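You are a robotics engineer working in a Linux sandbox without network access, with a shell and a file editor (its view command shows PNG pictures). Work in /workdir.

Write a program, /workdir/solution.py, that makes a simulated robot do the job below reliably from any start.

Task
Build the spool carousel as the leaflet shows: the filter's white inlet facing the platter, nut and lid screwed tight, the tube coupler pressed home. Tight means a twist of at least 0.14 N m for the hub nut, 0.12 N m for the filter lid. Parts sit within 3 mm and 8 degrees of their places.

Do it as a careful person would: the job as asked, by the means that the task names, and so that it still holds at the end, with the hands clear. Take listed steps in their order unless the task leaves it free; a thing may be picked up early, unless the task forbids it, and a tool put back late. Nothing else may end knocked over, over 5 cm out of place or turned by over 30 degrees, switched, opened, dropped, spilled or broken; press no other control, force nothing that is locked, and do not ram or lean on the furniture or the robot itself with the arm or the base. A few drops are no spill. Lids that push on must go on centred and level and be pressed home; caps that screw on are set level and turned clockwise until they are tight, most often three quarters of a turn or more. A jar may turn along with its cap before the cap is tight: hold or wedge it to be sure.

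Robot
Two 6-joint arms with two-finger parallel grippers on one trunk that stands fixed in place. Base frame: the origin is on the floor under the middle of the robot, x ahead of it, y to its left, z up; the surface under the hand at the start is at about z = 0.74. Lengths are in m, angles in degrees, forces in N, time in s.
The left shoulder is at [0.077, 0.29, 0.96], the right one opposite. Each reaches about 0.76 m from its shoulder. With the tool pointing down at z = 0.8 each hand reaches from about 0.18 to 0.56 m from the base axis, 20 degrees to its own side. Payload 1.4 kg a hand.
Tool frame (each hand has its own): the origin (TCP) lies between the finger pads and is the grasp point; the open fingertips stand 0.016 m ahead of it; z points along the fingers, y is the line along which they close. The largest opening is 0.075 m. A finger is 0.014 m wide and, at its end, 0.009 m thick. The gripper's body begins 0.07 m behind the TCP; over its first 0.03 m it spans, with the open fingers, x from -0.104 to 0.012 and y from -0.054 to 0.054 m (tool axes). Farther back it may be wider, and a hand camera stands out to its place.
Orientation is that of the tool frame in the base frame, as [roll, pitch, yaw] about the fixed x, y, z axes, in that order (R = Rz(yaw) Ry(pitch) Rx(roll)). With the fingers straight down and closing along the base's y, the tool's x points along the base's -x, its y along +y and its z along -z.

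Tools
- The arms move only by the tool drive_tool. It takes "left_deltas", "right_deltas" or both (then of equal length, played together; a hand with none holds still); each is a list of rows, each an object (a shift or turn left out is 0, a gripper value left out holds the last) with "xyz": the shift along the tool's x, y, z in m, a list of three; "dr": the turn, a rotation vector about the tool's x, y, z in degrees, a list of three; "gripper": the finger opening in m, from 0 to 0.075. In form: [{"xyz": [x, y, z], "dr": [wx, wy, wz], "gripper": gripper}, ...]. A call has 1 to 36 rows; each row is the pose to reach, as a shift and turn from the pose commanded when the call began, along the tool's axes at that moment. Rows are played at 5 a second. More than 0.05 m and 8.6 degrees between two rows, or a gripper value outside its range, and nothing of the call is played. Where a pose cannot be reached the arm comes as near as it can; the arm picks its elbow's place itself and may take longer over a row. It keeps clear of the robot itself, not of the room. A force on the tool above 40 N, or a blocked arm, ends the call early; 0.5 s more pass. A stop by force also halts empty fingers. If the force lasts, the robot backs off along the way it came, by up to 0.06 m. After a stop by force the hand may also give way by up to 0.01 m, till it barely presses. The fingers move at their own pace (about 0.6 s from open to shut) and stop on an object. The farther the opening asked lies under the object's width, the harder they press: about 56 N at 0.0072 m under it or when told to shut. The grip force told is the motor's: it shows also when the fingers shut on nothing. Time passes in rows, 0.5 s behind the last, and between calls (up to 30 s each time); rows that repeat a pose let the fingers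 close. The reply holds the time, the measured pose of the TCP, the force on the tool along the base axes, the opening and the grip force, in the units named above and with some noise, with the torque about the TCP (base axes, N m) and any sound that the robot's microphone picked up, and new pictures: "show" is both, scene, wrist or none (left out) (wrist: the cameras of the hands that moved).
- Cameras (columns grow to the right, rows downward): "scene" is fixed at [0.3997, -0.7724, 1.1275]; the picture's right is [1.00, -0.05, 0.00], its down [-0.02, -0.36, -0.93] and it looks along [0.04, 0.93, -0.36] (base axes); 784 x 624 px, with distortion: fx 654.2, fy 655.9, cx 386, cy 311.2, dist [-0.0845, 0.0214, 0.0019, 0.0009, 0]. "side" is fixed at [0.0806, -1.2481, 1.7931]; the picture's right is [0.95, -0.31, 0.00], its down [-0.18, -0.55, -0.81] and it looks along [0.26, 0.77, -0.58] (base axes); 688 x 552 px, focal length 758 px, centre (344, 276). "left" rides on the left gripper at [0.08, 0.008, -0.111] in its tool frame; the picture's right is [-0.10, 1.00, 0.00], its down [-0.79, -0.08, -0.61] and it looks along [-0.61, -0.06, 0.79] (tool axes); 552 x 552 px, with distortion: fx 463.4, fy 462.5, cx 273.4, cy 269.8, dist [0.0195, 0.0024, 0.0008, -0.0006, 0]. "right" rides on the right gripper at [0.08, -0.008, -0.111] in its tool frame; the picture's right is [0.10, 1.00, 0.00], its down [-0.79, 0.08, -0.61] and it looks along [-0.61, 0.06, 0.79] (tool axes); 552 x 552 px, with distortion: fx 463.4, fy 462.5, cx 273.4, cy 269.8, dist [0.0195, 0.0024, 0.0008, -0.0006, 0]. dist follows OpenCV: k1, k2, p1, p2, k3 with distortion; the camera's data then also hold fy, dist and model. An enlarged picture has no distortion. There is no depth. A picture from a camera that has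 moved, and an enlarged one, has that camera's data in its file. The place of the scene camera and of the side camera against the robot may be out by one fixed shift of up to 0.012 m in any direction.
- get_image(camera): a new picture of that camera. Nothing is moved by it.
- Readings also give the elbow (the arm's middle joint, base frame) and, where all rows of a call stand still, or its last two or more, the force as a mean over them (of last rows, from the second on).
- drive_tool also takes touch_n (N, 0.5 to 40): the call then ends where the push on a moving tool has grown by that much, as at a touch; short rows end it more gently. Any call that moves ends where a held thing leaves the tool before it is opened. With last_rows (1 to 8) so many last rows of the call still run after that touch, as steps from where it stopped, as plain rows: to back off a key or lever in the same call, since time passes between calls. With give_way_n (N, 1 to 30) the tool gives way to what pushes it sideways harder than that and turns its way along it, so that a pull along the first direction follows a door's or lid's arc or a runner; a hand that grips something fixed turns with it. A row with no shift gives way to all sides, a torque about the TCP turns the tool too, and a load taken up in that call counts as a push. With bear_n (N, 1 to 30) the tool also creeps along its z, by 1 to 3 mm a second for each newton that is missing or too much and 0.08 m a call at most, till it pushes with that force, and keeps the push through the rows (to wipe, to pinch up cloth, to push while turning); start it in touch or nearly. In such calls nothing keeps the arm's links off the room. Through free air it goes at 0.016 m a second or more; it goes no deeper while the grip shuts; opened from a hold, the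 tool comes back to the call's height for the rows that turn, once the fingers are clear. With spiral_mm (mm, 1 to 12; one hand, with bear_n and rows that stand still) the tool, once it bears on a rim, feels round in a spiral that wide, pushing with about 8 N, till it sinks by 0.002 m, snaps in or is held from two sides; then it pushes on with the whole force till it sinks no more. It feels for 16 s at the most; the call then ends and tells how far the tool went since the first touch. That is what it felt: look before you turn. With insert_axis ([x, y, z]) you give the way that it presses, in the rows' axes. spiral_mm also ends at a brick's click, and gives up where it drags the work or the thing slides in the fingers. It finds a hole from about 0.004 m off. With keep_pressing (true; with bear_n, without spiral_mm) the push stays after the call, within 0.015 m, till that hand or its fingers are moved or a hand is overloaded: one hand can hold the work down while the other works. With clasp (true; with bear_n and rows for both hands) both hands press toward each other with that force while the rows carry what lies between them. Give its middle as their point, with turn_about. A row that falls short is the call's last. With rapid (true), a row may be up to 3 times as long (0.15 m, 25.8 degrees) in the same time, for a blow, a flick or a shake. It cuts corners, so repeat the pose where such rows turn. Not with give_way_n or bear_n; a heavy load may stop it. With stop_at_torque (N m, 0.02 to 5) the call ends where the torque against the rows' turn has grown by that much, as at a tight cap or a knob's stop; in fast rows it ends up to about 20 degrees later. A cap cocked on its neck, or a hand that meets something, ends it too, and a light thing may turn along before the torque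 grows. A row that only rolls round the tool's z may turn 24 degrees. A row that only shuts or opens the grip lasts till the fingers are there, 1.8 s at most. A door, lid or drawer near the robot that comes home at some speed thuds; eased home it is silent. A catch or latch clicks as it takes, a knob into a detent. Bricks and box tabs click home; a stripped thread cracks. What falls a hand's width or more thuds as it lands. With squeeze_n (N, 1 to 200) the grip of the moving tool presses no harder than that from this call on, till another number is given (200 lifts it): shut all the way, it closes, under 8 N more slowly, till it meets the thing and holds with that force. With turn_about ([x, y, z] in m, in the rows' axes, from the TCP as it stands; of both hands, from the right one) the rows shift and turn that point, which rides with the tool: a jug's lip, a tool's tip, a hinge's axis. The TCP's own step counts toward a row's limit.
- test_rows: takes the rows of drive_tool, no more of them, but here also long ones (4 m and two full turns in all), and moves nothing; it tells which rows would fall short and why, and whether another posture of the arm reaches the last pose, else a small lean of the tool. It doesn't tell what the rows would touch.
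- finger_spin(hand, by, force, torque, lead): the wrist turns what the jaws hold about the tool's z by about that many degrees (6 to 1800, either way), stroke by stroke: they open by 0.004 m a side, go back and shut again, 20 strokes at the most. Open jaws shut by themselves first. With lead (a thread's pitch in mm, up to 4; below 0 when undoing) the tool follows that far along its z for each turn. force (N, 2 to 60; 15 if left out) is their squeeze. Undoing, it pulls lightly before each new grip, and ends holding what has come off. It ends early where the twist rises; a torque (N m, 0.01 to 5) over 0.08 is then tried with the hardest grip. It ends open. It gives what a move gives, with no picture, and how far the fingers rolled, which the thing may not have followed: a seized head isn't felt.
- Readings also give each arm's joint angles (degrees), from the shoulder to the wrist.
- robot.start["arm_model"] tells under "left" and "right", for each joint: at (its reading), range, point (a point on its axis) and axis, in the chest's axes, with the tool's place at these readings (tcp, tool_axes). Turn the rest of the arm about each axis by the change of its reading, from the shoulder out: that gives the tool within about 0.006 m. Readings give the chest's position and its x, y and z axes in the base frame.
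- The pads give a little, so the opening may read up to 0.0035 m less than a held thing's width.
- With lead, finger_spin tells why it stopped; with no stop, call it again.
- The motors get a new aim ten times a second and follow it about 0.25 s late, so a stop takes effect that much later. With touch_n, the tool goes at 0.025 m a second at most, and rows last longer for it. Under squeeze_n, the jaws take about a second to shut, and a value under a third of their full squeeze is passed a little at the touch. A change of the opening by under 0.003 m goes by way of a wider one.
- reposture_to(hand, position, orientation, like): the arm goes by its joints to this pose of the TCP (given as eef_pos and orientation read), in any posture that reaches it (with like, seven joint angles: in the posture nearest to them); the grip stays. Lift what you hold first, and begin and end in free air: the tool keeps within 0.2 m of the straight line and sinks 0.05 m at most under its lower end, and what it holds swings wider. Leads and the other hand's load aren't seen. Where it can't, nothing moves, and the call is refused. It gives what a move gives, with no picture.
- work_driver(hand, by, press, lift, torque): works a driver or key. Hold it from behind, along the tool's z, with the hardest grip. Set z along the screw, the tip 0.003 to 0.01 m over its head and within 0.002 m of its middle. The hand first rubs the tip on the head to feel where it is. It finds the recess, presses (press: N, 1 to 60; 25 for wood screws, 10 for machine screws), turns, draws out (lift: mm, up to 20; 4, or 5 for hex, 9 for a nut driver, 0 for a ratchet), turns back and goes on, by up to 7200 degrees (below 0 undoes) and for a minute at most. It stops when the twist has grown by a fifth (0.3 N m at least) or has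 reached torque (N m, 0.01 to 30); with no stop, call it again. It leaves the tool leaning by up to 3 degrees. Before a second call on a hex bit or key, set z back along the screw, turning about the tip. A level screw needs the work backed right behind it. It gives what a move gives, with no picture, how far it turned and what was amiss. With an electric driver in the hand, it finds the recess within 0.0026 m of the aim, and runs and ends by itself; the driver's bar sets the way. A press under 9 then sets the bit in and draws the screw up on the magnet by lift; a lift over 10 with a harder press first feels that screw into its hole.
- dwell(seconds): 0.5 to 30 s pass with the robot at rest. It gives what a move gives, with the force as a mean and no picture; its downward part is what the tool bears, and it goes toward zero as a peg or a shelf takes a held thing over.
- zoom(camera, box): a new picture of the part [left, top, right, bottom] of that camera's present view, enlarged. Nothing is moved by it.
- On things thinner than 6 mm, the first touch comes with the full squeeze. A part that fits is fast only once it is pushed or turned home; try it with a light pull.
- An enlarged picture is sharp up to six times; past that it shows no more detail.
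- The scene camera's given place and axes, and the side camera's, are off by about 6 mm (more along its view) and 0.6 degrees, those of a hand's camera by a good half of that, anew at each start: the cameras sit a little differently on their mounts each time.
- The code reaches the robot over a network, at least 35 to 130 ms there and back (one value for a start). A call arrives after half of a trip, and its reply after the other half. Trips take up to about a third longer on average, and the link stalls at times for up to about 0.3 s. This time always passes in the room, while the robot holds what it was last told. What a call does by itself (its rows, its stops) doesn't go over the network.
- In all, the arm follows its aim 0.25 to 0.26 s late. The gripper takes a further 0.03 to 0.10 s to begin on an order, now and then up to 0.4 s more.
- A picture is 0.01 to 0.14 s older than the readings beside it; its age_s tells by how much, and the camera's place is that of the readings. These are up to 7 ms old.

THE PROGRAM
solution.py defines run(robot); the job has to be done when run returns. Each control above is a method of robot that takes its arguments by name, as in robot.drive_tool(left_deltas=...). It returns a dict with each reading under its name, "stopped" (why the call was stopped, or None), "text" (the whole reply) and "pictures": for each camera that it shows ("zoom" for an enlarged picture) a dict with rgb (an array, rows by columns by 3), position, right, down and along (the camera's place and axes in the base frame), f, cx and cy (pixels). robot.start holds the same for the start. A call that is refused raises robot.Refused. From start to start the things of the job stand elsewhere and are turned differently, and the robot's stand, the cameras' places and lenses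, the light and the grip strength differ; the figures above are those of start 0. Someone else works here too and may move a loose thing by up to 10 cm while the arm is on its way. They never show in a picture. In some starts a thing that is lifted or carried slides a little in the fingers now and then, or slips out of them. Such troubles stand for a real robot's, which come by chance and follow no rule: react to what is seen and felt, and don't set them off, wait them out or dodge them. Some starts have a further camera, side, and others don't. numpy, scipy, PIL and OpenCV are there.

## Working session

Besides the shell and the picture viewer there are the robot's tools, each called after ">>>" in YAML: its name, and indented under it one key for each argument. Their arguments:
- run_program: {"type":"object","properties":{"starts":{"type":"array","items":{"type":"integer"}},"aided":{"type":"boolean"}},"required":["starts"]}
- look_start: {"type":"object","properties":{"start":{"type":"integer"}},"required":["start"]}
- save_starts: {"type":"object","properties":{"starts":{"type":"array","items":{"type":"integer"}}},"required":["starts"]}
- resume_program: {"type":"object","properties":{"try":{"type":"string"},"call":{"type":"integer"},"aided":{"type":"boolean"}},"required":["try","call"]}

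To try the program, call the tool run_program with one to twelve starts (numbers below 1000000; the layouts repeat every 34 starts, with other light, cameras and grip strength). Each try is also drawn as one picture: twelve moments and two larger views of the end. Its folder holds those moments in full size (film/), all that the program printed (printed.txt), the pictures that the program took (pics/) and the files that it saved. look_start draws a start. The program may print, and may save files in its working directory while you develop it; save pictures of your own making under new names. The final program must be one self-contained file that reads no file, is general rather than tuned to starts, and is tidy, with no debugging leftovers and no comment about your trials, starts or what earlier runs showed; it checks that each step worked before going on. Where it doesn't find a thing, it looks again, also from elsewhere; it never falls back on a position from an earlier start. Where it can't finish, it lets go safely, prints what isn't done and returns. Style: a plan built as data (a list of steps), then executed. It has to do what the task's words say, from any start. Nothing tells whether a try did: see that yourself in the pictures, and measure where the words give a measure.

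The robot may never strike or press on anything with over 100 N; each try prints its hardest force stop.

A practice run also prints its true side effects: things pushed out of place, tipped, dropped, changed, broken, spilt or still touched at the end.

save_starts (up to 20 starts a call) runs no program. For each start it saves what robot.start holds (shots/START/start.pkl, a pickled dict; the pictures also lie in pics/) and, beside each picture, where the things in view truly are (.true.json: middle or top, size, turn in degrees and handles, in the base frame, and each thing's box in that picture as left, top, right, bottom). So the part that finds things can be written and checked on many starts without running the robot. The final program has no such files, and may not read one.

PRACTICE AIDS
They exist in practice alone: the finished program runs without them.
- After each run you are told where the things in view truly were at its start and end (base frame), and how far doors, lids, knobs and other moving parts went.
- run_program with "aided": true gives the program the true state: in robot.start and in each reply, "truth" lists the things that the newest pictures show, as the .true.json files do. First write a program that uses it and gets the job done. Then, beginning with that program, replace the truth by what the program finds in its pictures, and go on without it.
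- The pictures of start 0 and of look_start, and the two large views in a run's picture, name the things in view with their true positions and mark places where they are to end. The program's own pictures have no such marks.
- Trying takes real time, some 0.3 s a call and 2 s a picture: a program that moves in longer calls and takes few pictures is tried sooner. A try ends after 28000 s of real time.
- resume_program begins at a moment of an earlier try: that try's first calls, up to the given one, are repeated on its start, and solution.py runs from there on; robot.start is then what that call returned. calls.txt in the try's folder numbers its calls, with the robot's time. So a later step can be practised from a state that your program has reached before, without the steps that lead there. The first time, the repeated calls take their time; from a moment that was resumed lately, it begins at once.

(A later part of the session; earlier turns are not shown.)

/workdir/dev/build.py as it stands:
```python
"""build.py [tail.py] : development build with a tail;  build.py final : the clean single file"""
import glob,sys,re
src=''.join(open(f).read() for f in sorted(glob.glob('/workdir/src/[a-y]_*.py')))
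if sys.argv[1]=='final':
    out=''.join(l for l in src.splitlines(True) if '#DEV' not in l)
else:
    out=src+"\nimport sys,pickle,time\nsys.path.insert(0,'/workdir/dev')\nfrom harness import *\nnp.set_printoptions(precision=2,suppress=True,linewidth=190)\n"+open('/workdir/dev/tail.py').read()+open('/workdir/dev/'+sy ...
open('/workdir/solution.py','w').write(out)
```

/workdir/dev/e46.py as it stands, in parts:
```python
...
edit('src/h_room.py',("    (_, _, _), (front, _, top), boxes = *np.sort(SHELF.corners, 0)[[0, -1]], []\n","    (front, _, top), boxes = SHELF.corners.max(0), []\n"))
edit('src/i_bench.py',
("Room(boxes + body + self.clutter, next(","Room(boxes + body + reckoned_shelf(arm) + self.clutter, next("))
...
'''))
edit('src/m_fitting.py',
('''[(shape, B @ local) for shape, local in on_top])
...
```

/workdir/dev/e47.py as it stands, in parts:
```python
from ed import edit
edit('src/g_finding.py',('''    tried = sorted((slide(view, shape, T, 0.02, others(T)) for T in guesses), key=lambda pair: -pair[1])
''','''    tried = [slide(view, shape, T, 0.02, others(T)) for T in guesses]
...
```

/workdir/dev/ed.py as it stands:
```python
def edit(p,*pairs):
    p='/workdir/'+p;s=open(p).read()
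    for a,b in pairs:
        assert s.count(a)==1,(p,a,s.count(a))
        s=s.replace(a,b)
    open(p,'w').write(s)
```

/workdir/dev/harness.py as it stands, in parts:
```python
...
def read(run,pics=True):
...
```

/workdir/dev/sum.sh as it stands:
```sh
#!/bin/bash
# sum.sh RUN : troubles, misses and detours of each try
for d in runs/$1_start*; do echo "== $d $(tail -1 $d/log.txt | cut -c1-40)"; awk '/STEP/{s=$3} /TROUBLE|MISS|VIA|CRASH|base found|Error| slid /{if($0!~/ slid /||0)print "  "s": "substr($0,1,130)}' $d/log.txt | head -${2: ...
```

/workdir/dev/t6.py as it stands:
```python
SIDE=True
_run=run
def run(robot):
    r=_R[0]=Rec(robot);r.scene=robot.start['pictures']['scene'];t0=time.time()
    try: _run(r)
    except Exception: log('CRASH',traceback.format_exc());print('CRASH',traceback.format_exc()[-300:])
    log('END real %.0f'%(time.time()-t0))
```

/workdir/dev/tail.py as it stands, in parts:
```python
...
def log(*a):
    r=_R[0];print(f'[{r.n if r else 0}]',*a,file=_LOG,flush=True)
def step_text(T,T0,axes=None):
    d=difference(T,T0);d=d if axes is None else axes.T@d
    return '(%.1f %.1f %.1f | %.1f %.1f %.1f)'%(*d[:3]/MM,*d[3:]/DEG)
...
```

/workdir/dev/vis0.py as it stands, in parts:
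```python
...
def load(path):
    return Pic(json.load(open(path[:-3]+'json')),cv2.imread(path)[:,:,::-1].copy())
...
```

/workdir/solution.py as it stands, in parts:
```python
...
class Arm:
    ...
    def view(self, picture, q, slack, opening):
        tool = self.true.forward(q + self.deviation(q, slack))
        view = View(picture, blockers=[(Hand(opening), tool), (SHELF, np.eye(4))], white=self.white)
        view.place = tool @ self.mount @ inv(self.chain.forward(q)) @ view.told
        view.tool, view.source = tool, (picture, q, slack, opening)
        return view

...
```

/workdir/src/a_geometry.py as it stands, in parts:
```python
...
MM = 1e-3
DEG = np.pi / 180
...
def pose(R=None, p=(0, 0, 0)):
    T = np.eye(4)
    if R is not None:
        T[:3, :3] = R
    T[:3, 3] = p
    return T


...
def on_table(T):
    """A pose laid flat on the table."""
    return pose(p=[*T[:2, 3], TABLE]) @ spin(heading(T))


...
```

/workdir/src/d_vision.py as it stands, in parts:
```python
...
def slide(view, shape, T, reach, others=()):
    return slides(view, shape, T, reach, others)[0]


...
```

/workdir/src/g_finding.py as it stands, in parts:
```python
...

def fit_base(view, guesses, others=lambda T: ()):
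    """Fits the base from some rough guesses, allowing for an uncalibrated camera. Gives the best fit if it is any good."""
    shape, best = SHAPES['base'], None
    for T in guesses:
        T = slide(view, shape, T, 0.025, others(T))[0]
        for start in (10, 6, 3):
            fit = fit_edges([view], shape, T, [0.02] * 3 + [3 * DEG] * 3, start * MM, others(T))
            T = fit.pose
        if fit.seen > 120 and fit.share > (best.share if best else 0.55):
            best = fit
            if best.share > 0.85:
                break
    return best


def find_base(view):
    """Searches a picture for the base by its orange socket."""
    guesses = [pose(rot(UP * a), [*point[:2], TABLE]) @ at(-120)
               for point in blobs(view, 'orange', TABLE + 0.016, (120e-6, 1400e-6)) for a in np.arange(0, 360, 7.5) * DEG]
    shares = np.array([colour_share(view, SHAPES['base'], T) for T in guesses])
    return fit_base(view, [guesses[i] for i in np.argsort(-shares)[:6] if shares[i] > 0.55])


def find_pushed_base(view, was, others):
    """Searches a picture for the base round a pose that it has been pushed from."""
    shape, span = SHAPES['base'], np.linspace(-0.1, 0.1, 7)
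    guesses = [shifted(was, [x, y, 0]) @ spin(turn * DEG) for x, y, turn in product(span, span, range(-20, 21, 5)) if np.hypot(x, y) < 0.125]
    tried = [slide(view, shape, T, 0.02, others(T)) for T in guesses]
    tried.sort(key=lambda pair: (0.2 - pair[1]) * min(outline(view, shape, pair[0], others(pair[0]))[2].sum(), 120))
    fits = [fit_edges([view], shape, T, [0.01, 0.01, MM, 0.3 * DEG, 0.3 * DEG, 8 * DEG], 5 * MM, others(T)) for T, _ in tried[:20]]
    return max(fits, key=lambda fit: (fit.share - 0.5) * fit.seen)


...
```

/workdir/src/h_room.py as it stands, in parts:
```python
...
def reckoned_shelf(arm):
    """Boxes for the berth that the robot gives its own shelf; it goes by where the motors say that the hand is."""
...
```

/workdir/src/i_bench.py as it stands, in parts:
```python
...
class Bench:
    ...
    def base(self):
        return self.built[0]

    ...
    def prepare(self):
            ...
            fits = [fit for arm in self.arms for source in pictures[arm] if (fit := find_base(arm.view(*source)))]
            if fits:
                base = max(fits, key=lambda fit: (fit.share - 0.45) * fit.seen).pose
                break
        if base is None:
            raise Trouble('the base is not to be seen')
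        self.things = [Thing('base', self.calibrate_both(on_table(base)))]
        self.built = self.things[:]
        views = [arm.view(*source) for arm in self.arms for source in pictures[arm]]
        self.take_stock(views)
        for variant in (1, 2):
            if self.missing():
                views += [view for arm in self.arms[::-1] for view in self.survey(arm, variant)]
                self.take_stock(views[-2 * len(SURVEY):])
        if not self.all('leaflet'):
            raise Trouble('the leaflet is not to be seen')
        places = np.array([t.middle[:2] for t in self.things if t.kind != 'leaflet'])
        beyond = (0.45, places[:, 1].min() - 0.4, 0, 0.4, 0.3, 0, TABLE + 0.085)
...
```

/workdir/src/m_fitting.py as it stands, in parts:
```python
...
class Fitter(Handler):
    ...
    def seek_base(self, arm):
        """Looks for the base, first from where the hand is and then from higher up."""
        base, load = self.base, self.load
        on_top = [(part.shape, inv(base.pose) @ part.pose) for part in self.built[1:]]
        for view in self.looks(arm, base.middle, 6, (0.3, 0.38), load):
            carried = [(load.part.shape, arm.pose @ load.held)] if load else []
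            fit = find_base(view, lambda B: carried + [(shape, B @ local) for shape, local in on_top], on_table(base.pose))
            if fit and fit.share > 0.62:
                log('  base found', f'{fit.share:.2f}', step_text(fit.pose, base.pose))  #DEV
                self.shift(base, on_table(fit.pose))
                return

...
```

```bash
cd /workdir; export OMP_NUM_THREADS=1; cat > dev/e48.py <<'E'
from ed import edit
edit('src/g_finding.py',
("def fit_base(view, guesses, others=lambda T: ()):","def fit_base(view, guesses):"),
("T = slide(view, shape, T, 0.025, others(T))[0]","T = slide(view, shape, T, 0.025)[0]"),
("[0.02] * 3 + [3 * DEG] * 3, start * MM, others(T))","[0.02] * 3 + [3 * DEG] * 3, start * MM)"),
('''    """Searches a picture for the base round a pose that it has been pushed from."""''','''    """The best fit of the base round a pose that it has been pushed from; `others` gives what hides it at any pose."""'''))
edit('src/m_fitting.py',
('''            fit = find_base(view, lambda B: carried + [(shape, B @ local) for shape, local in on_top], on_table(base.pose))
            if fit and fit.share > 0.62:
                log('  base found', f'{fit.share:.2f}', step_text(fit.pose, base.pose))  #DEV
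''','''            fit = find_pushed_base(view, on_table(base.pose), lambda B: carried + [(shape, B @ local) for shape, local in on_top])
            log('  base found', f'{fit.share:.2f} {fit.seen:.0f}', step_text(fit.pose, base.pose))  #DEV
            if fit.share > 0.62 and fit.seen > 60:
'''))
E
PYTHONPATH=dev python3 dev/e48.py; cd dev; cat an17.py | head -40; cat > an44.py <<'E'
from lib import *
import re
for run in ('029_start30','027_start11','029_start27'):
    f=open(f'/workdir/runs/{run}/fits.pkl','rb');e=pickle.load(f);print(e.keys());break
E
python3 an44.py; cat tail.py
```

```text
from an14 import *
import an14,lib
lib.log=lambda *a:None;lib.sound=lambda a:""
for s in map(int,sys.argv[1:]) if sys.argv[1:] else range(34):
    b,L=bench_of(s);out=[];b.area=ConvexHull([t.middle[:2] for t in b.things if t.kind!='leaflet'])
    if L is None: b.things.append(Thing('leaflet',pose(p=[.7,0,TABLE])))
    for step in PLAN[:15]:
        if not b.loose(step.kind): continue
        seat=b.seat(step)
        for k in range(4):
            t0=time.time();best=min([(*b.choose(p,seat,b.arms),p,seat) for p in b.loose(step.kind)],key=lambda x:x[0]);c0=best[0]
            if c0>AWKWARD: best=min(b.ways(best[3],seat),key=lambda x:x[0])
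            c,arm,g,p,place=best
            if c0>AWKWARD or k: out.append(f'{step.kind} {c0:.1f}'+(f'->{p.kind} {arm.name[0]} {place.pose[:2,3]} {c:.1f} {time.time()-t0:.0f}s' if place is not seat else ''))
            p.pose=place.pose
            if place is seat: break
        b.built.append(p)
    if out: print(s,' | '.join(out),flush=True)
dict_keys(['text', 'n', 'place', 'tool', 'opening', 'white', 'poses'])
import os,glob,io,traceback
_LOG=open('log.txt','w');_N=[0];_R=[None]
def log(*a):
    r=_R[0];print(f'[{r.n if r else 0}]',*a,file=_LOG,flush=True)
def step_text(T,T0,axes=None):
    d=difference(T,T0);d=d if axes is None else axes.T@d
    return '(%.1f %.1f %.1f | %.1f %.1f %.1f)'%(*d[:3]/MM,*d[3:]/DEG)
def tool_text(T): return 'at %.0f %.0f %.0f yaw %.0f pitch %.0f'%(*T[:3,3]/MM,bearing(T[:3,1])/DEG-90,-np.arctan2(T[2,0],-T[2,2])/DEG)
def show(view,text,items):
    os.makedirs('dbg',exist_ok=True);im=view.rgb[:,:,::-1].copy()
    for shape,T,others in items:
        P,D,w=outline(view,shape,T,others)
        for p,x in zip(view.project(apply(T,P)) if len(P) else [],w): cv2.circle(im,tuple(int(round(v*8)) for v in p),8,(0,0,255) if x>.9 else (255,128,0),-1,cv2.LINE_AA,3)
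    cv2.putText(im,f'{_R[0].n} {text}',(5,22),0,.7,(255,0,255),2);_N[0]+=1
    cv2.imwrite(f'dbg/{_R[0].n:04d}_{_N[0]:03d}_{text.split()[0]}.jpg',im)
    pickle.dump(dict(text=text,n=_R[0].n,place=view.place,tool=view.tool,opening=view.source[3],white=np.median(view.rgb[::9,::9]/(view.balanced[::9,::9]+1e-3),(0,1)),poses=[(next((k for k,s in SHAPES.items() if s is sh),'post'),T,[(next((k for k,s in SHAPES.items() if s is o),None),To) for o,To in ot]) for sh,T,ot in items]),_FITS);_FITS.flush()
_FITS=open('fits.pkl','wb')
SIDE=False;RETRY=True
def sound(arm): return ' '.join(f'{k}: {v}' for k,v in arm.reply.items() if not k.startswith(('left','right','chest')) and k not in('t','text','pictures') and v is not None)[:150]
def side_look(arm,point,r=.035):
    if not SIDE: return
    v=View(_R[0].scene);u,w=v.project(point).astype(int).tolist();h=max(int(r/v.pixel_size(point)),40)
    im=arm.robot.zoom(camera='scene',box=[u-h,w-h,u+h,w+h])['pictures']['zoom']['rgb']
    os.makedirs('dbg',exist_ok=True);cv2.imwrite(f'dbg/{_R[0].n:04d}_side.jpg',np.asarray(im)[:,:,::-1])
class _P(pickle.Pickler):
    def persistent_id(s,o):
        if o is _R[0]: return 'robot'
        if isinstance(o,type) and globals().get(o.__name__) is o and o.__module__==__name__: return o.__name__
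class _U(pickle.Unpickler):
    def persistent_load(s,k): return _R[0] if k=='robot' else globals()[k]
def _key(r): return '%.2f_%.4f_%.4f'%(r['t'],r['left_eef_pos'][0],r['right_eef_pos'][0])
def checkpoint(bench,i):
    r=_R[0];reply=r.dwell(seconds=.5);os.makedirs('/workdir/state',exist_ok=True)
    for a in bench.arms: a.take(reply)
    _P(open(f'/workdir/state/{_key(reply)}.pkl','wb')).dump((bench,i,r.scene,r.n));log('CHECKPOINT step',i,'t',reply['t'],'real %.0f'%(time.time()-_T0))
def begin(robot):
    global _T0;_T0=time.time()
    r=_R[0]=Rec(robot);f=f'/workdir/state/{_key(robot.start)}.pkl'
    if robot.start['t']>0:
        bench,i,r.scene,r.n=_U(open(f,'rb')).load();return bench,i
    r.scene=robot.start['pictures']['scene'];bench=Fitter(r,PLAN);bench.prepare();return bench,0
```

```bash
cd /workdir/dev; export OMP_NUM_THREADS=1; sed 's/^lib.log=/import __main__\nlib.log=/' an17.py > /dev/null; (timeout 550 python3 an17.py $(seq 0 16) > ../tmp/o1 2>&1 &); timeout 550 python3 an17.py $(seq 17 33) > ../tmp/o2 2>&1; sleep 5; cat ../tmp/o1 ../tmp/o2 | cut -c1-220
```

```text
1 ball inf->post l [0.38 0.24] 7.2 3s | ball 3.7
2 ball inf->post l [0.52 0.24] 7.8 4s | ball 4.1 | felt 7.4->felt r [ 0.34 -0.08] 5.7 3s | felt 2.9
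4 ball inf->ball r [0.3 0. ] 5.4 4s | ball 2.8
8 ball inf->post l [0.38 0.36] 10.0 4s | ball 6.5 | nut 7.9->nut r [ 0.28 -0.06] 3.3 3s | nut 0.5
14 ball inf->post l [0.38 0.36] 7.5 3s | ball 3.9
15 ball inf->post l [0.38 0.3 ] 9.5 2s | ball 5.7
21 bearing 8.2->bearing l [0.4  0.16] 6.3 5s | bearing 3.5 | washer 8.2
22 felt 8.0->felt l [0.3  0.06] 6.0 3s | felt 3.2
29 housing 8.6->housing r [ 0.28 -0.02] 3.5 12s | housing 0.6
```

```bash
cd /workdir; export OMP_NUM_THREADS=1; cat > dev/e49.py <<'E'
from ed import edit
edit('src/i_bench.py',("        views = [arm.view(*source) for arm in self.arms for source in pictures[arm]]\n","        log('shelf', [np.array(reckoned_shelf(arm))[:, [3, 6]].T / MM for arm in self.arms])  #DEV\n        views = [arm.view(*source) for arm in self.arms for source in pictures[arm]]\n"))
E
PYTHONPATH=dev python3 dev/e49.py; cp -r src old/src_030; python3 dev/build.py t6.py; python3 -c "import ast;ast.parse(open('solution.py').read())"; python3 -m pyflakes solution.py 2>/dev/null | head; df -h /workdir | tail -1; du -sh runs
```

```text
/dev/vda        252G  8.9G   73G  11% /
6.1G	runs
```

>>> run_program:
  starts: [24,27,30,31,32,33,1,2]

```text
start 24: the program ran to its end; ended at 1387 s after 698 calls; force stops 0; side effects: none; picture: runs/030_start24/film.png
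truly, at the start (base frame, m): carousel base middle [0.314, 0.064, 0.773], turned -90.0 degrees; ball cage middle [0.269, 0.291, 0.749], turned 2.0 degrees; steel ball middle [0.559, -0.008, 0.749], turned -130.0 degrees; steel ball middle [0.378, 0.216, 0.749], turned 109.0 degrees; steel ball middle [0.343, -0.176, 0.749], turned -11.0 degrees; steel ball middle [0.48, -0.189, 0.749], turned -132.0 degrees; steel ball middle [0.522, -0.148, 0.749], turned 126.0 degrees; spool platter middle [0.414, 0.321, 0.753], turned 7.0 degrees; ball bearing middle [0.512, 0.18, 0.759], turned -89.0 degrees; hub adapter middle [0.277, -0.153, 0.751], turned -62.0 degrees; brass washer middle [0.513, 0.125, 0.757], turned -89.0 degrees; filter post middle [0.513, 0.065, 0.786], turned -89.0 degrees; filter housing middle [0.372, -0.299, 0.759], turned -87.0 degrees; felt wiper middle [0.548, 0.085, 0.752], turned 141.0 degrees; hub nut middle [0.293, -0.322, 0.746], turned 133.0 degrees; filter lid middle [0.393, -0.198, 0.747], turned -68.0 degrees
truly, at the end (base frame, m): carousel base middle [0.314, 0.064, 0.773], turned -90.0 degrees; ball cage middle [0.314, 0.098, 0.755], turned -31.0 degrees; steel ball middle [0.277, 0.078, 0.755], turned 170.0 degrees; steel ball middle [0.35, 0.077, 0.755], turned 89.0 degrees; steel ball middle [0.315, 0.14, 0.755], turned 120.0 degrees; steel ball middle [0.278, 0.12, 0.755], turned -49.0 degrees; steel ball middle [0.314, 0.057, 0.755], turned 59.0 degrees; spool platter middle [0.315, 0.098, 0.778], turned -29.0 degrees; ball bearing middle [0.315, 0.098, 0.787], turned -111.0 degrees; hub adapter middle [0.315, 0.098, 0.78], turned -120.0 degrees; brass washer middle [0.314, 0.098, 0.792], turned 171.0 degrees; filter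 post middle [0.314, -0.021, 0.786], turned 180.0 degrees; filter housing middle [0.314, -0.018, 0.831], turned -92.0 degrees; felt wiper middle [0.314, -0.022, 0.839], turned -161.0 degrees; hub nut middle [0.315, 0.098, 0.8], turned 169.0 degrees; filter lid middle [0.314, -0.022, 0.851], turned -1.0 degrees
The carousel is built.

start 27: the program ran to its end; ended at 1299 s after 699 calls; force stops 0; side effects: none; picture: runs/030_start27/film.png
truly, at the start (base frame, m): carousel base middle [0.245, -0.03, 0.773], turned -87.0 degrees; ball cage middle [0.257, 0.23, 0.749], turned 158.0 degrees; steel ball middle [0.36, 0.178, 0.749], turned 39.0 degrees; steel ball middle [0.329, 0.11, 0.749], turned -83.0 degrees; steel ball middle [0.373, -0.272, 0.749], turned -58.0 degrees; steel ball middle [0.366, 0.015, 0.749], turned -44.0 degrees; steel ball middle [0.476, 0.182, 0.749], turned -42.0 degrees; steel ball middle [0.444, -0.214, 0.749], turned -95.0 degrees; spool platter middle [0.416, 0.285, 0.753], turned 1.0 degrees; ball bearing middle [0.466, 0.105, 0.759], turned -90.0 degrees; hub adapter middle [0.288, -0.245, 0.751], turned 112.0 degrees; brass washer middle [0.466, 0.05, 0.757], turned -90.0 degrees; filter post middle [0.466, -0.01, 0.786], turned -90.0 degrees; filter housing middle [0.198, -0.387, 0.759], turned -134.0 degrees; felt wiper middle [0.513, -0.121, 0.749], turned 90.0 degrees; hub nut middle [0.358, -0.128, 0.746], turned -134.0 degrees
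truly, at the end (base frame, m): carousel base middle [0.245, -0.03, 0.773], turned -87.0 degrees; ball cage middle [0.244, 0.004, 0.755], turned 162.0 degrees; steel ball middle [0.204, 0.017, 0.755], turned 35.0 degrees; steel ball middle [0.252, -0.037, 0.755], turned -117.0 degrees; steel ball middle [0.275, 0.032, 0.755], turned -7.0 degrees; steel ball middle [0.212, -0.024, 0.755], turned -48.0 degrees; steel ball middle [0.284, -0.01, 0.755], turned -84.0 degrees; steel ball middle [0.235, 0.044, 0.755], turned -46.0 degrees; spool platter middle [0.244, 0.004, 0.778], turned -3.0 degrees; ball bearing middle [0.244, 0.004, 0.787], turned -135.0 degrees; hub adapter middle [0.243, 0.004, 0.78], turned -177.0 degrees; brass washer middle [0.244, 0.004, 0.792], turned 168.0 degrees; filter post middle [0.249, -0.116, 0.786], turned -87.0 degrees; filter housing middle [0.249, -0.112, 0.831], turned -87.0 degrees; felt wiper middle [0.249, -0.116, 0.839], turned 25.0 degrees; hub nut middle [0.244, 0.004, 0.8], turned -80.0 degrees
The carousel is built.

start 30: the program ran to its end; ended at 1140 s after 637 calls; force stops 0; side effects: none; picture: runs/030_start30/film.png
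truly, at the start (base frame, m): carousel base middle [0.365, 0.131, 0.773], turned -90.0 degrees; ball cage middle [0.361, 0.415, 0.749], turned 98.0 degrees; steel ball middle [0.423, -0.024, 0.749], turned -107.0 degrees; steel ball middle [0.301, 0.275, 0.749], turned -5.0 degrees; steel ball middle [0.49, -0.077, 0.749], turned 105.0 degrees; steel ball middle [0.622, -0.134, 0.749], turned 180.0 degrees; steel ball middle [0.371, -0.01, 0.749], turned -81.0 degrees; steel ball middle [0.639, 0.071, 0.749], turned -106.0 degrees; spool platter middle [0.543, 0.432, 0.753], turned -44.0 degrees; ball bearing middle [0.566, 0.255, 0.759], turned -90.0 degrees; hub adapter middle [0.414, -0.145, 0.751], turned 66.0 degrees; brass washer middle [0.566, 0.2, 0.757], turned -90.0 degrees; filter post middle [0.566, 0.14, 0.786], turned -90.0 degrees; filter housing middle [0.552, -0.164, 0.759], turned -18.0 degrees; felt wiper middle [0.346, -0.066, 0.749], turned 162.0 degrees; hub nut middle [0.258, 0.147, 0.746], turned 101.0 degrees
truly, at the end (base frame, m): carousel base middle [0.365, 0.131, 0.773], turned -90.0 degrees; ball cage middle [0.365, 0.165, 0.755], turned 60.0 degrees; steel ball middle [0.344, 0.201, 0.755], turned 6.0 degrees; steel ball middle [0.407, 0.164, 0.755], turned -16.0 degrees; steel ball middle [0.322, 0.166, 0.755], turned 13.0 degrees; steel ball middle [0.385, 0.129, 0.755], turned 128.0 degrees; steel ball middle [0.386, 0.201, 0.755], turned -34.0 degrees; steel ball middle [0.343, 0.129, 0.755], turned -162.0 degrees; spool platter middle [0.365, 0.165, 0.778], turned 17.0 degrees; ball bearing middle [0.365, 0.165, 0.787], turned 150.0 degrees; hub adapter middle [0.365, 0.165, 0.78], turned 19.0 degrees; brass washer middle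 [0.365, 0.165, 0.792], turned 160.0 degrees; filter post middle [0.365, 0.045, 0.786], turned -90.0 degrees; filter housing middle [0.365, 0.049, 0.831], turned -92.0 degrees; felt wiper middle [0.365, 0.045, 0.839], turned 179.0 degrees; hub nut middle [0.365, 0.165, 0.8], turned -150.0 degrees
The carousel is built.

start 31: the program ran to its end; ended at 1208 s after 676 calls; force stops 0; side effects: none; picture: runs/030_start31/film.png
truly, at the start (base frame, m): carousel base middle [0.302, 0.019, 0.773], turned -92.0 degrees; ball cage middle [0.272, 0.304, 0.749], turned 85.0 degrees; steel ball middle [0.278, -0.116, 0.749], turned -81.0 degrees; steel ball middle [0.393, 0.227, 0.749], turned 119.0 degrees; steel ball middle [0.237, 0.161, 0.749], turned -179.0 degrees; steel ball middle [0.438, -0.206, 0.749], turned 77.0 degrees; steel ball middle [0.454, 0.094, 0.755], turned 50.0 degrees; steel ball middle [0.406, -0.135, 0.749], turned 168.0 degrees; spool platter middle [0.51, 0.309, 0.753], turned -150.0 degrees; ball bearing middle [0.52, 0.138, 0.759], turned -86.0 degrees; hub adapter middle [0.432, -0.266, 0.751], turned -171.0 degrees; brass washer middle [0.524, 0.083, 0.757], turned -86.0 degrees; filter post middle [0.528, 0.023, 0.786], turned -86.0 degrees; filter housing middle [0.261, -0.22, 0.759], turned -97.0 degrees; felt wiper middle [0.319, -0.16, 0.749], turned 30.0 degrees; hub nut middle [0.241, -0.291, 0.746], turned -103.0 degrees
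truly, at the end (base frame, m): carousel base middle [0.302, 0.02, 0.773], turned -92.0 degrees; ball cage middle [0.304, 0.054, 0.755], turned 37.0 degrees; steel ball middle [0.308, 0.012, 0.755], turned -67.0 degrees; steel ball middle [0.343, 0.037, 0.755], turned 61.0 degrees; steel ball middle [0.337, 0.078, 0.755], turned 135.0 degrees; steel ball middle [0.266, 0.07, 0.755], turned 138.0 degrees; steel ball middle [0.27, 0.029, 0.755], turned -37.0 degrees; steel ball middle [0.299, 0.096, 0.755], turned -143.0 degrees; spool platter middle [0.304, 0.053, 0.778], turned 146.0 degrees; ball bearing middle [0.304, 0.054, 0.787], turned 173.0 degrees; hub adapter middle [0.304, 0.053, 0.78], turned -120.0 degrees; brass washer middle [0.304, 0.053, 0.792], turned 154.0 degrees; filter post middle [0.299, -0.066, 0.786], turned 178.0 degrees; filter housing middle [0.299, -0.062, 0.831], turned -93.0 degrees; felt wiper middle [0.299, -0.067, 0.839], turned 43.0 degrees; hub nut middle [0.304, 0.054, 0.8], turned -79.0 degrees
The carousel is built.

start 32: the program ran to its end; ended at 300 s after 82 calls; force stops 0; side effects: none; picture: runs/030_start32/film.png
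truly, at the start (base frame, m): carousel base middle [0.309, 0.117, 0.773], turned -176.0 degrees; ball cage middle [0.28, 0.31, 0.749], turned 85.0 degrees; steel ball middle [0.372, -0.091, 0.749], turned -170.0 degrees; steel ball middle [0.395, -0.028, 0.749], turned 61.0 degrees; steel ball middle [0.454, -0.09, 0.749], turned -135.0 degrees; steel ball middle [0.399, -0.206, 0.749], turned 129.0 degrees; steel ball middle [0.568, 0.088, 0.749], turned -7.0 degrees; steel ball middle [0.516, -0.216, 0.749], turned 103.0 degrees; spool platter middle [0.444, 0.399, 0.753], turned 132.0 degrees; ball bearing middle [0.516, 0.205, 0.759], turned -90.0 degrees; hub adapter middle [0.261, -0.076, 0.751], turned 148.0 degrees; brass washer middle [0.516, 0.15, 0.757], turned -90.0 degrees; filter post middle [0.516, 0.09, 0.786], turned -90.0 degrees; filter housing middle [0.287, -0.172, 0.759], turned -141.0 degrees; felt wiper middle [0.445, -0.032, 0.755], turned -43.0 degrees; hub nut middle [0.349, -0.173, 0.746], turned 35.0 degrees
truly, at the end (base frame, m): carousel base middle [0.309, 0.117, 0.773], turned -176.0 degrees; ball cage middle [0.28, 0.31, 0.749], turned 85.0 degrees; steel ball middle [0.372, -0.091, 0.749], turned -170.0 degrees; steel ball middle [0.395, -0.028, 0.749], turned 61.0 degrees; steel ball middle [0.454, -0.09, 0.749], turned -135.0 degrees; steel ball middle [0.399, -0.206, 0.749], turned 129.0 degrees; steel ball middle [0.568, 0.088, 0.749], turned -7.0 degrees; steel ball middle [0.516, -0.216, 0.749], turned 103.0 degrees; spool platter middle [0.444, 0.399, 0.753], turned 132.0 degrees; ball bearing middle [0.516, 0.205, 0.759], turned -90.0 degrees; hub adapter middle [0.261, -0.076, 0.751], turned 148.0 degrees; brass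 washer middle [0.516, 0.15, 0.757], turned -90.0 degrees; filter post middle [0.516, 0.09, 0.786], turned -90.0 degrees; filter housing middle [0.287, -0.172, 0.759], turned -141.0 degrees; felt wiper middle [0.445, -0.032, 0.755], turned -43.0 degrees; hub nut middle [0.349, -0.173, 0.746], turned 35.0 degrees
Stopped: the arms do not agree on where the base is.
Not fitted: cage, ball, ball, ball, ball, ball, ball, platter, adapter, bearing, washer, nut, post, housing, felt, lid, coupler.

start 33: the program ran to its end; ended at 1178 s after 630 calls; force stops 0; side effects: none; picture: runs/030_start33/film.png
truly, at the start (base frame, m): carousel base middle [0.389, 0.129, 0.773], turned -88.0 degrees; ball cage middle [0.363, 0.374, 0.749], turned 100.0 degrees; steel ball middle [0.492, 0.061, 0.749], turned 79.0 degrees; steel ball middle [0.509, -0.012, 0.749], turned 3.0 degrees; steel ball middle [0.37, -0.073, 0.749], turned 142.0 degrees; steel ball middle [0.317, -0.141, 0.749], turned -107.0 degrees; steel ball middle [0.539, 0.268, 0.755], turned 82.0 degrees; steel ball middle [0.258, 0.193, 0.749], turned 111.0 degrees; spool platter middle [0.524, 0.422, 0.753], turned 176.0 degrees; ball bearing middle [0.591, 0.269, 0.759], turned -90.0 degrees; hub adapter middle [0.572, -0.171, 0.751], turned -24.0 degrees; brass washer middle [0.592, 0.214, 0.757], turned -90.0 degrees; filter post middle [0.592, 0.154, 0.786], turned -90.0 degrees; filter housing middle [0.294, -0.018, 0.759], turned 18.0 degrees; felt wiper middle [0.402, -0.013, 0.749], turned 89.0 degrees; hub nut middle [0.418, -0.071, 0.746], turned -22.0 degrees
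truly, at the end (base frame, m): carousel base middle [0.388, 0.129, 0.773], turned -88.0 degrees; ball cage middle [0.387, 0.163, 0.755], turned 93.0 degrees; steel ball middle [0.35, 0.183, 0.755], turned -122.0 degrees; steel ball middle [0.424, 0.145, 0.755], turned 17.0 degrees; steel ball middle [0.385, 0.205, 0.755], turned -131.0 degrees; steel ball middle [0.389, 0.122, 0.755], turned -73.0 degrees; steel ball middle [0.352, 0.14, 0.755], turned -75.0 degrees; spool platter middle [0.387, 0.163, 0.778], turned 47.0 degrees; ball bearing middle [0.387, 0.163, 0.787], turned 87.0 degrees; hub adapter middle [0.388, 0.164, 0.78], turned 21.0 degrees; filter post middle [0.391, 0.043, 0.786], turned -88.0 degrees; filter housing middle [0.39, 0.047, 0.831], turned -88.0 degrees; felt wiper middle [0.39, 0.043, 0.839], turned -143.0 degrees; hub nut middle [0.387, 0.163, 0.8], turned 148.0 degrees; filter lid middle [0.391, 0.043, 0.851], turned 163.0 degrees; tube coupler middle [0.39, 0.043, 0.874], turned 84.0 degrees
The carousel is built.

start 1: the program ran to its end; ended at 1384 s after 697 calls; force stops 0; side effects: none; picture: runs/030_start1/film.png
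truly, at the start (base frame, m): carousel base middle [0.365, 0.031, 0.773], turned -90.0 degrees; ball cage middle [0.318, 0.277, 0.749], turned -93.0 degrees; steel ball middle [0.44, 0.388, 0.749], turned 142.0 degrees; steel ball middle [0.306, 0.181, 0.749], turned 73.0 degrees; steel ball middle [0.469, -0.22, 0.749], turned -113.0 degrees; steel ball middle [0.578, -0.182, 0.749], turned -98.0 degrees; steel ball middle [0.606, 0.067, 0.749], turned 75.0 degrees; steel ball middle [0.608, 0.018, 0.749], turned 165.0 degrees; spool platter middle [0.678, 0.262, 0.753], turned -11.0 degrees; ball bearing middle [0.556, 0.2, 0.759], turned -90.0 degrees; hub adapter middle [0.381, -0.235, 0.751], turned -44.0 degrees; brass washer middle [0.557, 0.145, 0.757], turned -90.0 degrees; filter post middle [0.557, 0.085, 0.786], turned -90.0 degrees; filter housing middle [0.368, -0.313, 0.759], turned -59.0 degrees; felt wiper middle [0.255, 0.03, 0.749], turned 117.0 degrees; hub nut middle [0.243, -0.192, 0.746], turned 163.0 degrees
truly, at the end (base frame, m): carousel base middle [0.366, -0.04, 0.773], turned -97.0 degrees; ball cage middle [0.371, -0.007, 0.755], turned -78.0 degrees; steel ball middle [0.362, 0.034, 0.755], turned -177.0 degrees; steel ball middle [0.401, 0.022, 0.755], turned 85.0 degrees; steel ball middle [0.411, -0.019, 0.755], turned -115.0 degrees; steel ball middle [0.331, 0.007, 0.755], turned 8.0 degrees; steel ball middle [0.38, -0.048, 0.755], turned 37.0 degrees; steel ball middle [0.34, -0.035, 0.755], turned 95.0 degrees; spool platter middle [0.37, -0.006, 0.778], turned -48.0 degrees; ball bearing middle [0.37, -0.006, 0.787], turned 140.0 degrees; hub adapter middle [0.37, -0.006, 0.78], turned -6.0 degrees; brass washer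 middle [0.37, -0.007, 0.792], turned 65.0 degrees; filter post middle [0.356, -0.125, 0.786], turned 173.0 degrees; filter housing middle [0.357, -0.121, 0.831], turned -97.0 degrees; felt wiper middle [0.356, -0.126, 0.839], turned 119.0 degrees; hub nut middle [0.37, -0.006, 0.8], turned 178.0 degrees
The carousel is built.

start 2: the program ran to its end; ended at 1795 s after 899 calls; force stops 0; side effects: none; picture: runs/030_start2/film.png
truly, at the start (base frame, m): carousel base middle [0.377, 0.077, 0.773], turned 82.0 degrees; ball cage middle [0.372, 0.34, 0.749], turned -39.0 degrees; steel ball middle [0.614, -0.151, 0.749], turned -17.0 degrees; steel ball middle [0.622, -0.04, 0.749], turned -178.0 degrees; steel ball middle [0.61, 0.027, 0.749], turned -131.0 degrees; steel ball middle [0.446, -0.107, 0.749], turned -146.0 degrees; steel ball middle [0.337, -0.197, 0.749], turned 171.0 degrees; steel ball middle [0.492, 0.268, 0.749], turned -156.0 degrees; spool platter middle [0.627, 0.353, 0.753], turned -115.0 degrees; ball bearing middle [0.561, 0.141, 0.759], turned -92.0 degrees; hub adapter middle [0.315, -0.092, 0.751], turned -83.0 degrees; brass washer middle [0.559, 0.086, 0.757], turned -92.0 degrees; filter post middle [0.558, 0.026, 0.786], turned -92.0 degrees; filter housing middle [0.543, -0.166, 0.759], turned 65.0 degrees; felt wiper middle [0.621, -0.097, 0.749], turned -173.0 degrees; hub nut middle [0.264, -0.161, 0.746], turned -149.0 degrees
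truly, at the end (base frame, m): carousel base middle [0.377, 0.077, 0.773], turned 82.0 degrees; ball cage middle [0.372, 0.043, 0.755], turned -88.0 degrees; steel ball middle [0.334, 0.063, 0.755], turned 68.0 degrees; steel ball middle [0.337, 0.02, 0.755], turned -59.0 degrees; steel ball middle [0.374, 0.002, 0.755], turned -173.0 degrees; steel ball middle [0.408, 0.066, 0.755], turned -104.0 degrees; steel ball middle [0.409, 0.024, 0.755], turned 142.0 degrees; spool platter middle [0.372, 0.043, 0.778], turned -123.0 degrees; ball bearing middle [0.372, 0.043, 0.787], turned 77.0 degrees; hub adapter middle [0.373, 0.043, 0.78], turned -58.0 degrees; brass washer middle [0.372, 0.043, 0.792], turned -65.0 degrees; filter post middle [0.388, 0.162, 0.786], turned -99.0 degrees; filter housing middle [0.388, 0.158, 0.831], turned 79.0 degrees; felt wiper middle [0.389, 0.162, 0.839], turned -169.0 degrees; hub nut middle [0.372, 0.043, 0.8], turned -117.0 degrees; filter lid middle [0.388, 0.162, 0.851], turned 151.0 degrees
The carousel is built.
```

```bash
cd /workdir; dev/sum.sh 030 14; cat runs/030_start32/log.txt | cut -c1-200; grep -h JAMMED runs/030*/log.txt
```

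```text
== runs/030_start1 [697] END real 2069
  cage: [52]   base found 0.86 293 (4.4 -71.5 0.4 | 0.1 0.1 -6.8)
  cage: [52] TROUBLE the base was not where it had been
  ball: [158] post left 7.31 at 556 78 821 yaw -2 pitch 20 VIA [0.38 0.3 ]
  ball: [207] TROUBLE the ball was not where it had been seen
  ball: [224] TROUBLE the ball was not where it had been seen
== runs/030_start2 [899] END real 2398
  ball: [234] TROUBLE the ball was not where it had been seen
  ball: [312] TROUBLE the ball was not where it had been seen
  ball: [390] TROUBLE the ball was not where it had been seen
  ball: [407] post left 7.62 at 555 23 821 yaw -0 pitch 30 VIA [0.38 0.28]
  ball: [435] TROUBLE the left arm was stopped: stopped in row 9 (left hand): the held thing left the tool; the commanded pose is now the 
  felt: [756]   MISS
  felt: [764]   MISS
== runs/030_start24 [698] END real 1976
  washer: [289]   MISS
  felt: [514] TROUBLE there is no room to take the felt
  felt: [518] felt left 8.17 at 524 89 760 yaw -18 pitch 15 VIA [ 0.36 -0.11]
  felt: [523] TROUBLE there is no room to take the felt
  felt: [527] felt left 10.12 at 524 91 761 yaw -23 pitch 15 VIA [ 0.28 -0.11]
  felt: [529] TROUBLE there is no room to take the felt
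  felt: [533] felt left 10.32 at 523 89 761 yaw -18 pitch 15 VIA [ 0.36 -0.11]
  felt: [538] TROUBLE there is no room to take the felt
  felt: [542] felt left 11.56 at 520 92 760 yaw -18 pitch 30 VIA [ 0.43 -0.14]
  felt: [547] TROUBLE there is no room to take the felt
  felt: [551] felt left 12.14 at 523 89 761 yaw -18 pitch 15 VIA [ 0.36 -0.11]
  felt: [556] TROUBLE there is no room to take the felt
  felt: [560] felt left 13.48 at 523 91 761 yaw -19 pitch 15 VIA [ 0.28 -0.11]
== runs/030_start27 [699] END real 1949
  platter: [212] TROUBLE the left arm was stopped: stopped in row 6 (left hand): the held thing left the tool; the commanded pose is now the 
  washer: [312]   MISS
  washer: [318]   MISS
  housing: [520] TROUBLE there is no room to take the housing
  housing: [532] TROUBLE the housing was not where it had been seen
  housing: [536] TROUBLE there is no room to take the housing
  housing: [540] housing right 4.26 at 188 -391 772 yaw 25 pitch -20 VIA [ 0.38 -0.24]
== runs/030_start30 [637] END real 1701
  ball: [186]   MISS
  coupler: [598] coupler right 4.95 at 619 -35 765 yaw 46 pitch 40 VIA [ 0.3  -0.06]
== runs/030_start31 [676] END real 1832
  post: [481]   MISS
  post: [487]   MISS
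  post: [507]   MISS
== runs/030_start32 [82] END real 445
== runs/030_start33 [630] END real 1772
  adapter: [234]   MISS
[31] right calibration [0.5 0.5 0.5 0.3 0.8 0.6 0.8 0.5] [0.91 0.91 0.93 0.95 0.91 0.77 0.89 0.82]
[31]   agree (0.6 9.6 0.0 | -0.0 0.0 1.2)
[41] left calibration [0.8 0.9 0.8 1.  0.5 0.9 0.7 1.2] [0.79 0.98 0.82 0.81 0.84 0.85 0.95 0.85]
[41]   agree (-30.4 -2.4 0.0 | 0.0 0.0 0.6)
[51] right calibration [0.5 0.4 0.5 0.4 0.7 0.9 0.3] [0.9  0.93 0.86 0.92 0.92 0.86 0.8 ]
[51]   agree (32.9 1.7 -0.0 | -0.0 -0.0 -0.9)
[61] left calibration [0.4 0.6 0.7 0.8 0.7 0.6 0.6 0.7] [0.88 0.97 0.8  0.78 0.85 0.81 0.96 0.92]
[61]   agree (-33.0 -1.4 -0.0 | 0.0 -0.0 1.0)
[71] right calibration [0.9 0.8 0.5 0.6 0.9 0.9 0.8] [0.9  0.93 0.87 0.92 0.91 0.89 0.81]
[71]   agree (32.7 1.3 0.0 | -0.0 0.0 -0.9)
[81] left calibration [0.6 0.5 1.  0.7 0.7 0.4 0.6 0.7] [0.86 0.97 0.83 0.78 0.86 0.85 0.94 0.92]
[81]   agree (-33.3 -1.2 -0.0 | -0.0 -0.0 1.0)
[82] END real 445
```

View /workdir/runs/030_start32/film.png

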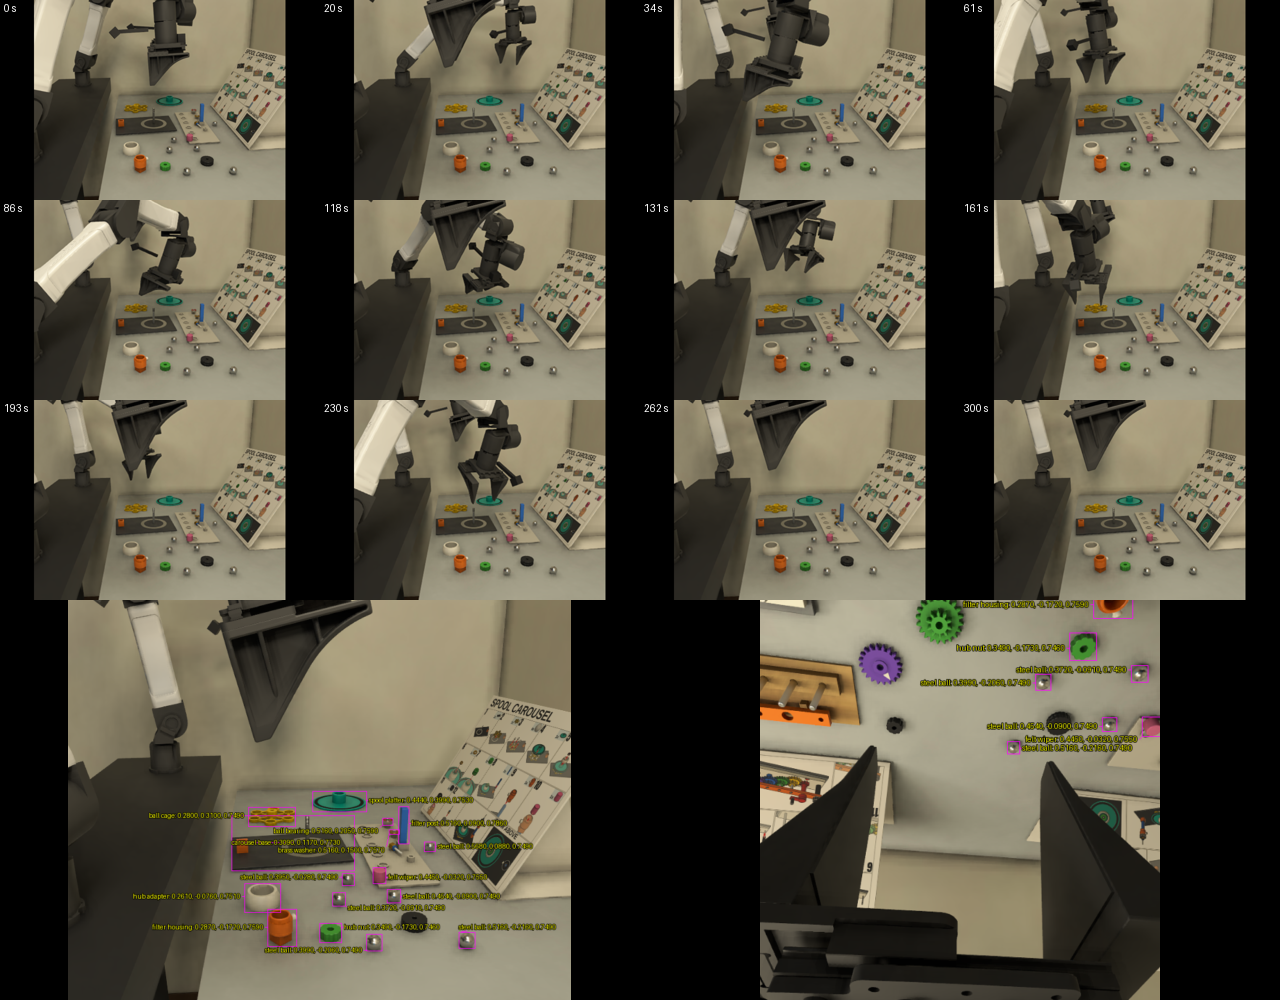

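```bash
cd /workdir; cat src/f_calibration.py; for d in runs/02[3789]_start* runs/030_start*; do echo -n "$(basename $d) "; grep agree $d/log.txt | tail -n +2 | cut -d' ' -f5- | tr '\n' ' '; echo; done | awk 'NF>1' | cut -c1-120 | column -c 200; grep -h shelf -A3 runs/030_start30/log.txt | cut -c1-200
```

```text
# ---------------------------------------------------------------------------------------------
# Calibration
# ---------------------------------------------------------------------------------------------

def balance_white(arm, views):
    """Takes the bulk of the pictures, which show mostly the table, for the grey of level GREY."""
    pixels = np.vstack([v.rgb[:v.size[1] // 2:8, ::8].reshape(-1, 3) for v in views]).astype(float)
    pixels = pixels[(pixels.min(1) > 0.6 * np.median(pixels)) & (pixels.max(1) < 250)]
    level = pixels.mean(1, keepdims=True)
    arm.white = np.median(pixels / level, 0) * np.median(level) / GREY


def find_mount(arm, views):
    """Finds how the camera sits on the hand from the outline of the fingers in its pictures."""
    hand = Hand(np.mean([v.source[3] for v in views]))
    frames = [View(v.source[0], arm.told_camera) for v in views]
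    hand.radius, best = 0.02, None
    for frame in frames:
        for depth in (-0.008, -0.004, 0, 0.004, 0.008):
            guess = slide(frame, hand, pose(p=arm.told_camera[:3, 2] * depth), 0.012)[0]
            fit = fit_edges([frame], hand, guess, [0.01] * 3 + [0.4 * DEG] * 3, start=2.5 * MM)
            if best is None or fit.share > best.share:
                best = fit
        if best.share > 0.85:
            break
    fit = fit_edges(frames, hand, best.pose, [0.01] * 3 + [0.3 * DEG] * 3, 1.5 * MM, prior=np.eye(4))
    if fit.share < 0.5:
        raise Trouble(f'the {arm.name} camera does not show the fingers clearly')
    arm.mount = inv(fit.pose)


def lever(arm):
    """Turns a step about one point into the step of a point that lies at `arm` from it."""
    return np.block([[np.eye(3), np.cross(np.eye(3), arm).T], [np.zeros((3, 3)), np.eye(3)]])


def calibrate(arm, sightings, base, freedom):
    """Fits an arm's errors to (view, fit) sightings of the base; `freedom`, up to 1, is how far it may lie from `base`.

    Gives the base's pose and by how many standard deviations each sighting misses it.
    """
    noise = np.diag([(0.3 * MM) ** 2] * 3 + [(0.08 * DEG) ** 2] * 3)
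    facts = [(*view.source[1:3], inv(view.tool) @ fit.pose, np.linalg.inv(np.linalg.inv(fit.info + np.eye(6)) + noise))
             for view, fit in sightings]
    scales, x = np.r_[arm.SPREAD.ravel(), np.array([0.1, 0.1, 1e-5, 1e-5, 1e-5, 0.3]) * freedom], np.zeros(36)
    for tolerance in (1e3, 1e3, 30, 10, 5, 3, 3, 3):
        info, pull, misses = np.eye(36), -x, []
        arm.adjust(arm.USUAL + (x * scales)[:30].reshape(5, 6))
        found = nudged(base, (x * scales)[30:])
        for q, slack, seen, weight in facts:
            angles = q + arm.deviation(q, slack)
            tool = arm.true.forward(angles)
            miss, point = difference(found, tool @ seen), (tool @ seen)[:3, 3]
            joints = arm.true.jacobian(angles, point)
            J = np.hstack([joints, joints * arm.chain.gravity(q), -joints * slack, lever(point - arm.chain.shoulder),
                           lever(point - tool[:3, 3]) @ np.kron(np.eye(2), tool[:3, :3]), -np.eye(6)]) * scales
            misses.append(np.sqrt(miss @ weight @ miss / 6))
            weighted = J.T @ weight / (1 + (misses[-1] / tolerance) ** 2) ** 2
            info, pull = info + weighted @ J, pull + weighted @ miss
        x = x + np.linalg.solve(info, pull)
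    return found, np.array(misses)
[41] shelf [array([[191.12, 189.09, 187.13, 185.29, 183.87, 183.86, 185.03],
       [860.26, 863.63, 866.46, 868.71, 870.33, 871.27, 871.61]]), array([[172.59, 173.31, 174.43, 176.1 , 178.28, 179.7 , 178.69],
       [867.99, 870.27, 871.94, 873.05, 873.7 , 874.13, 874.62]])]
[41] found leaflet 0.54 [732.22   2.53 740.  ] bash: column: command not found
```

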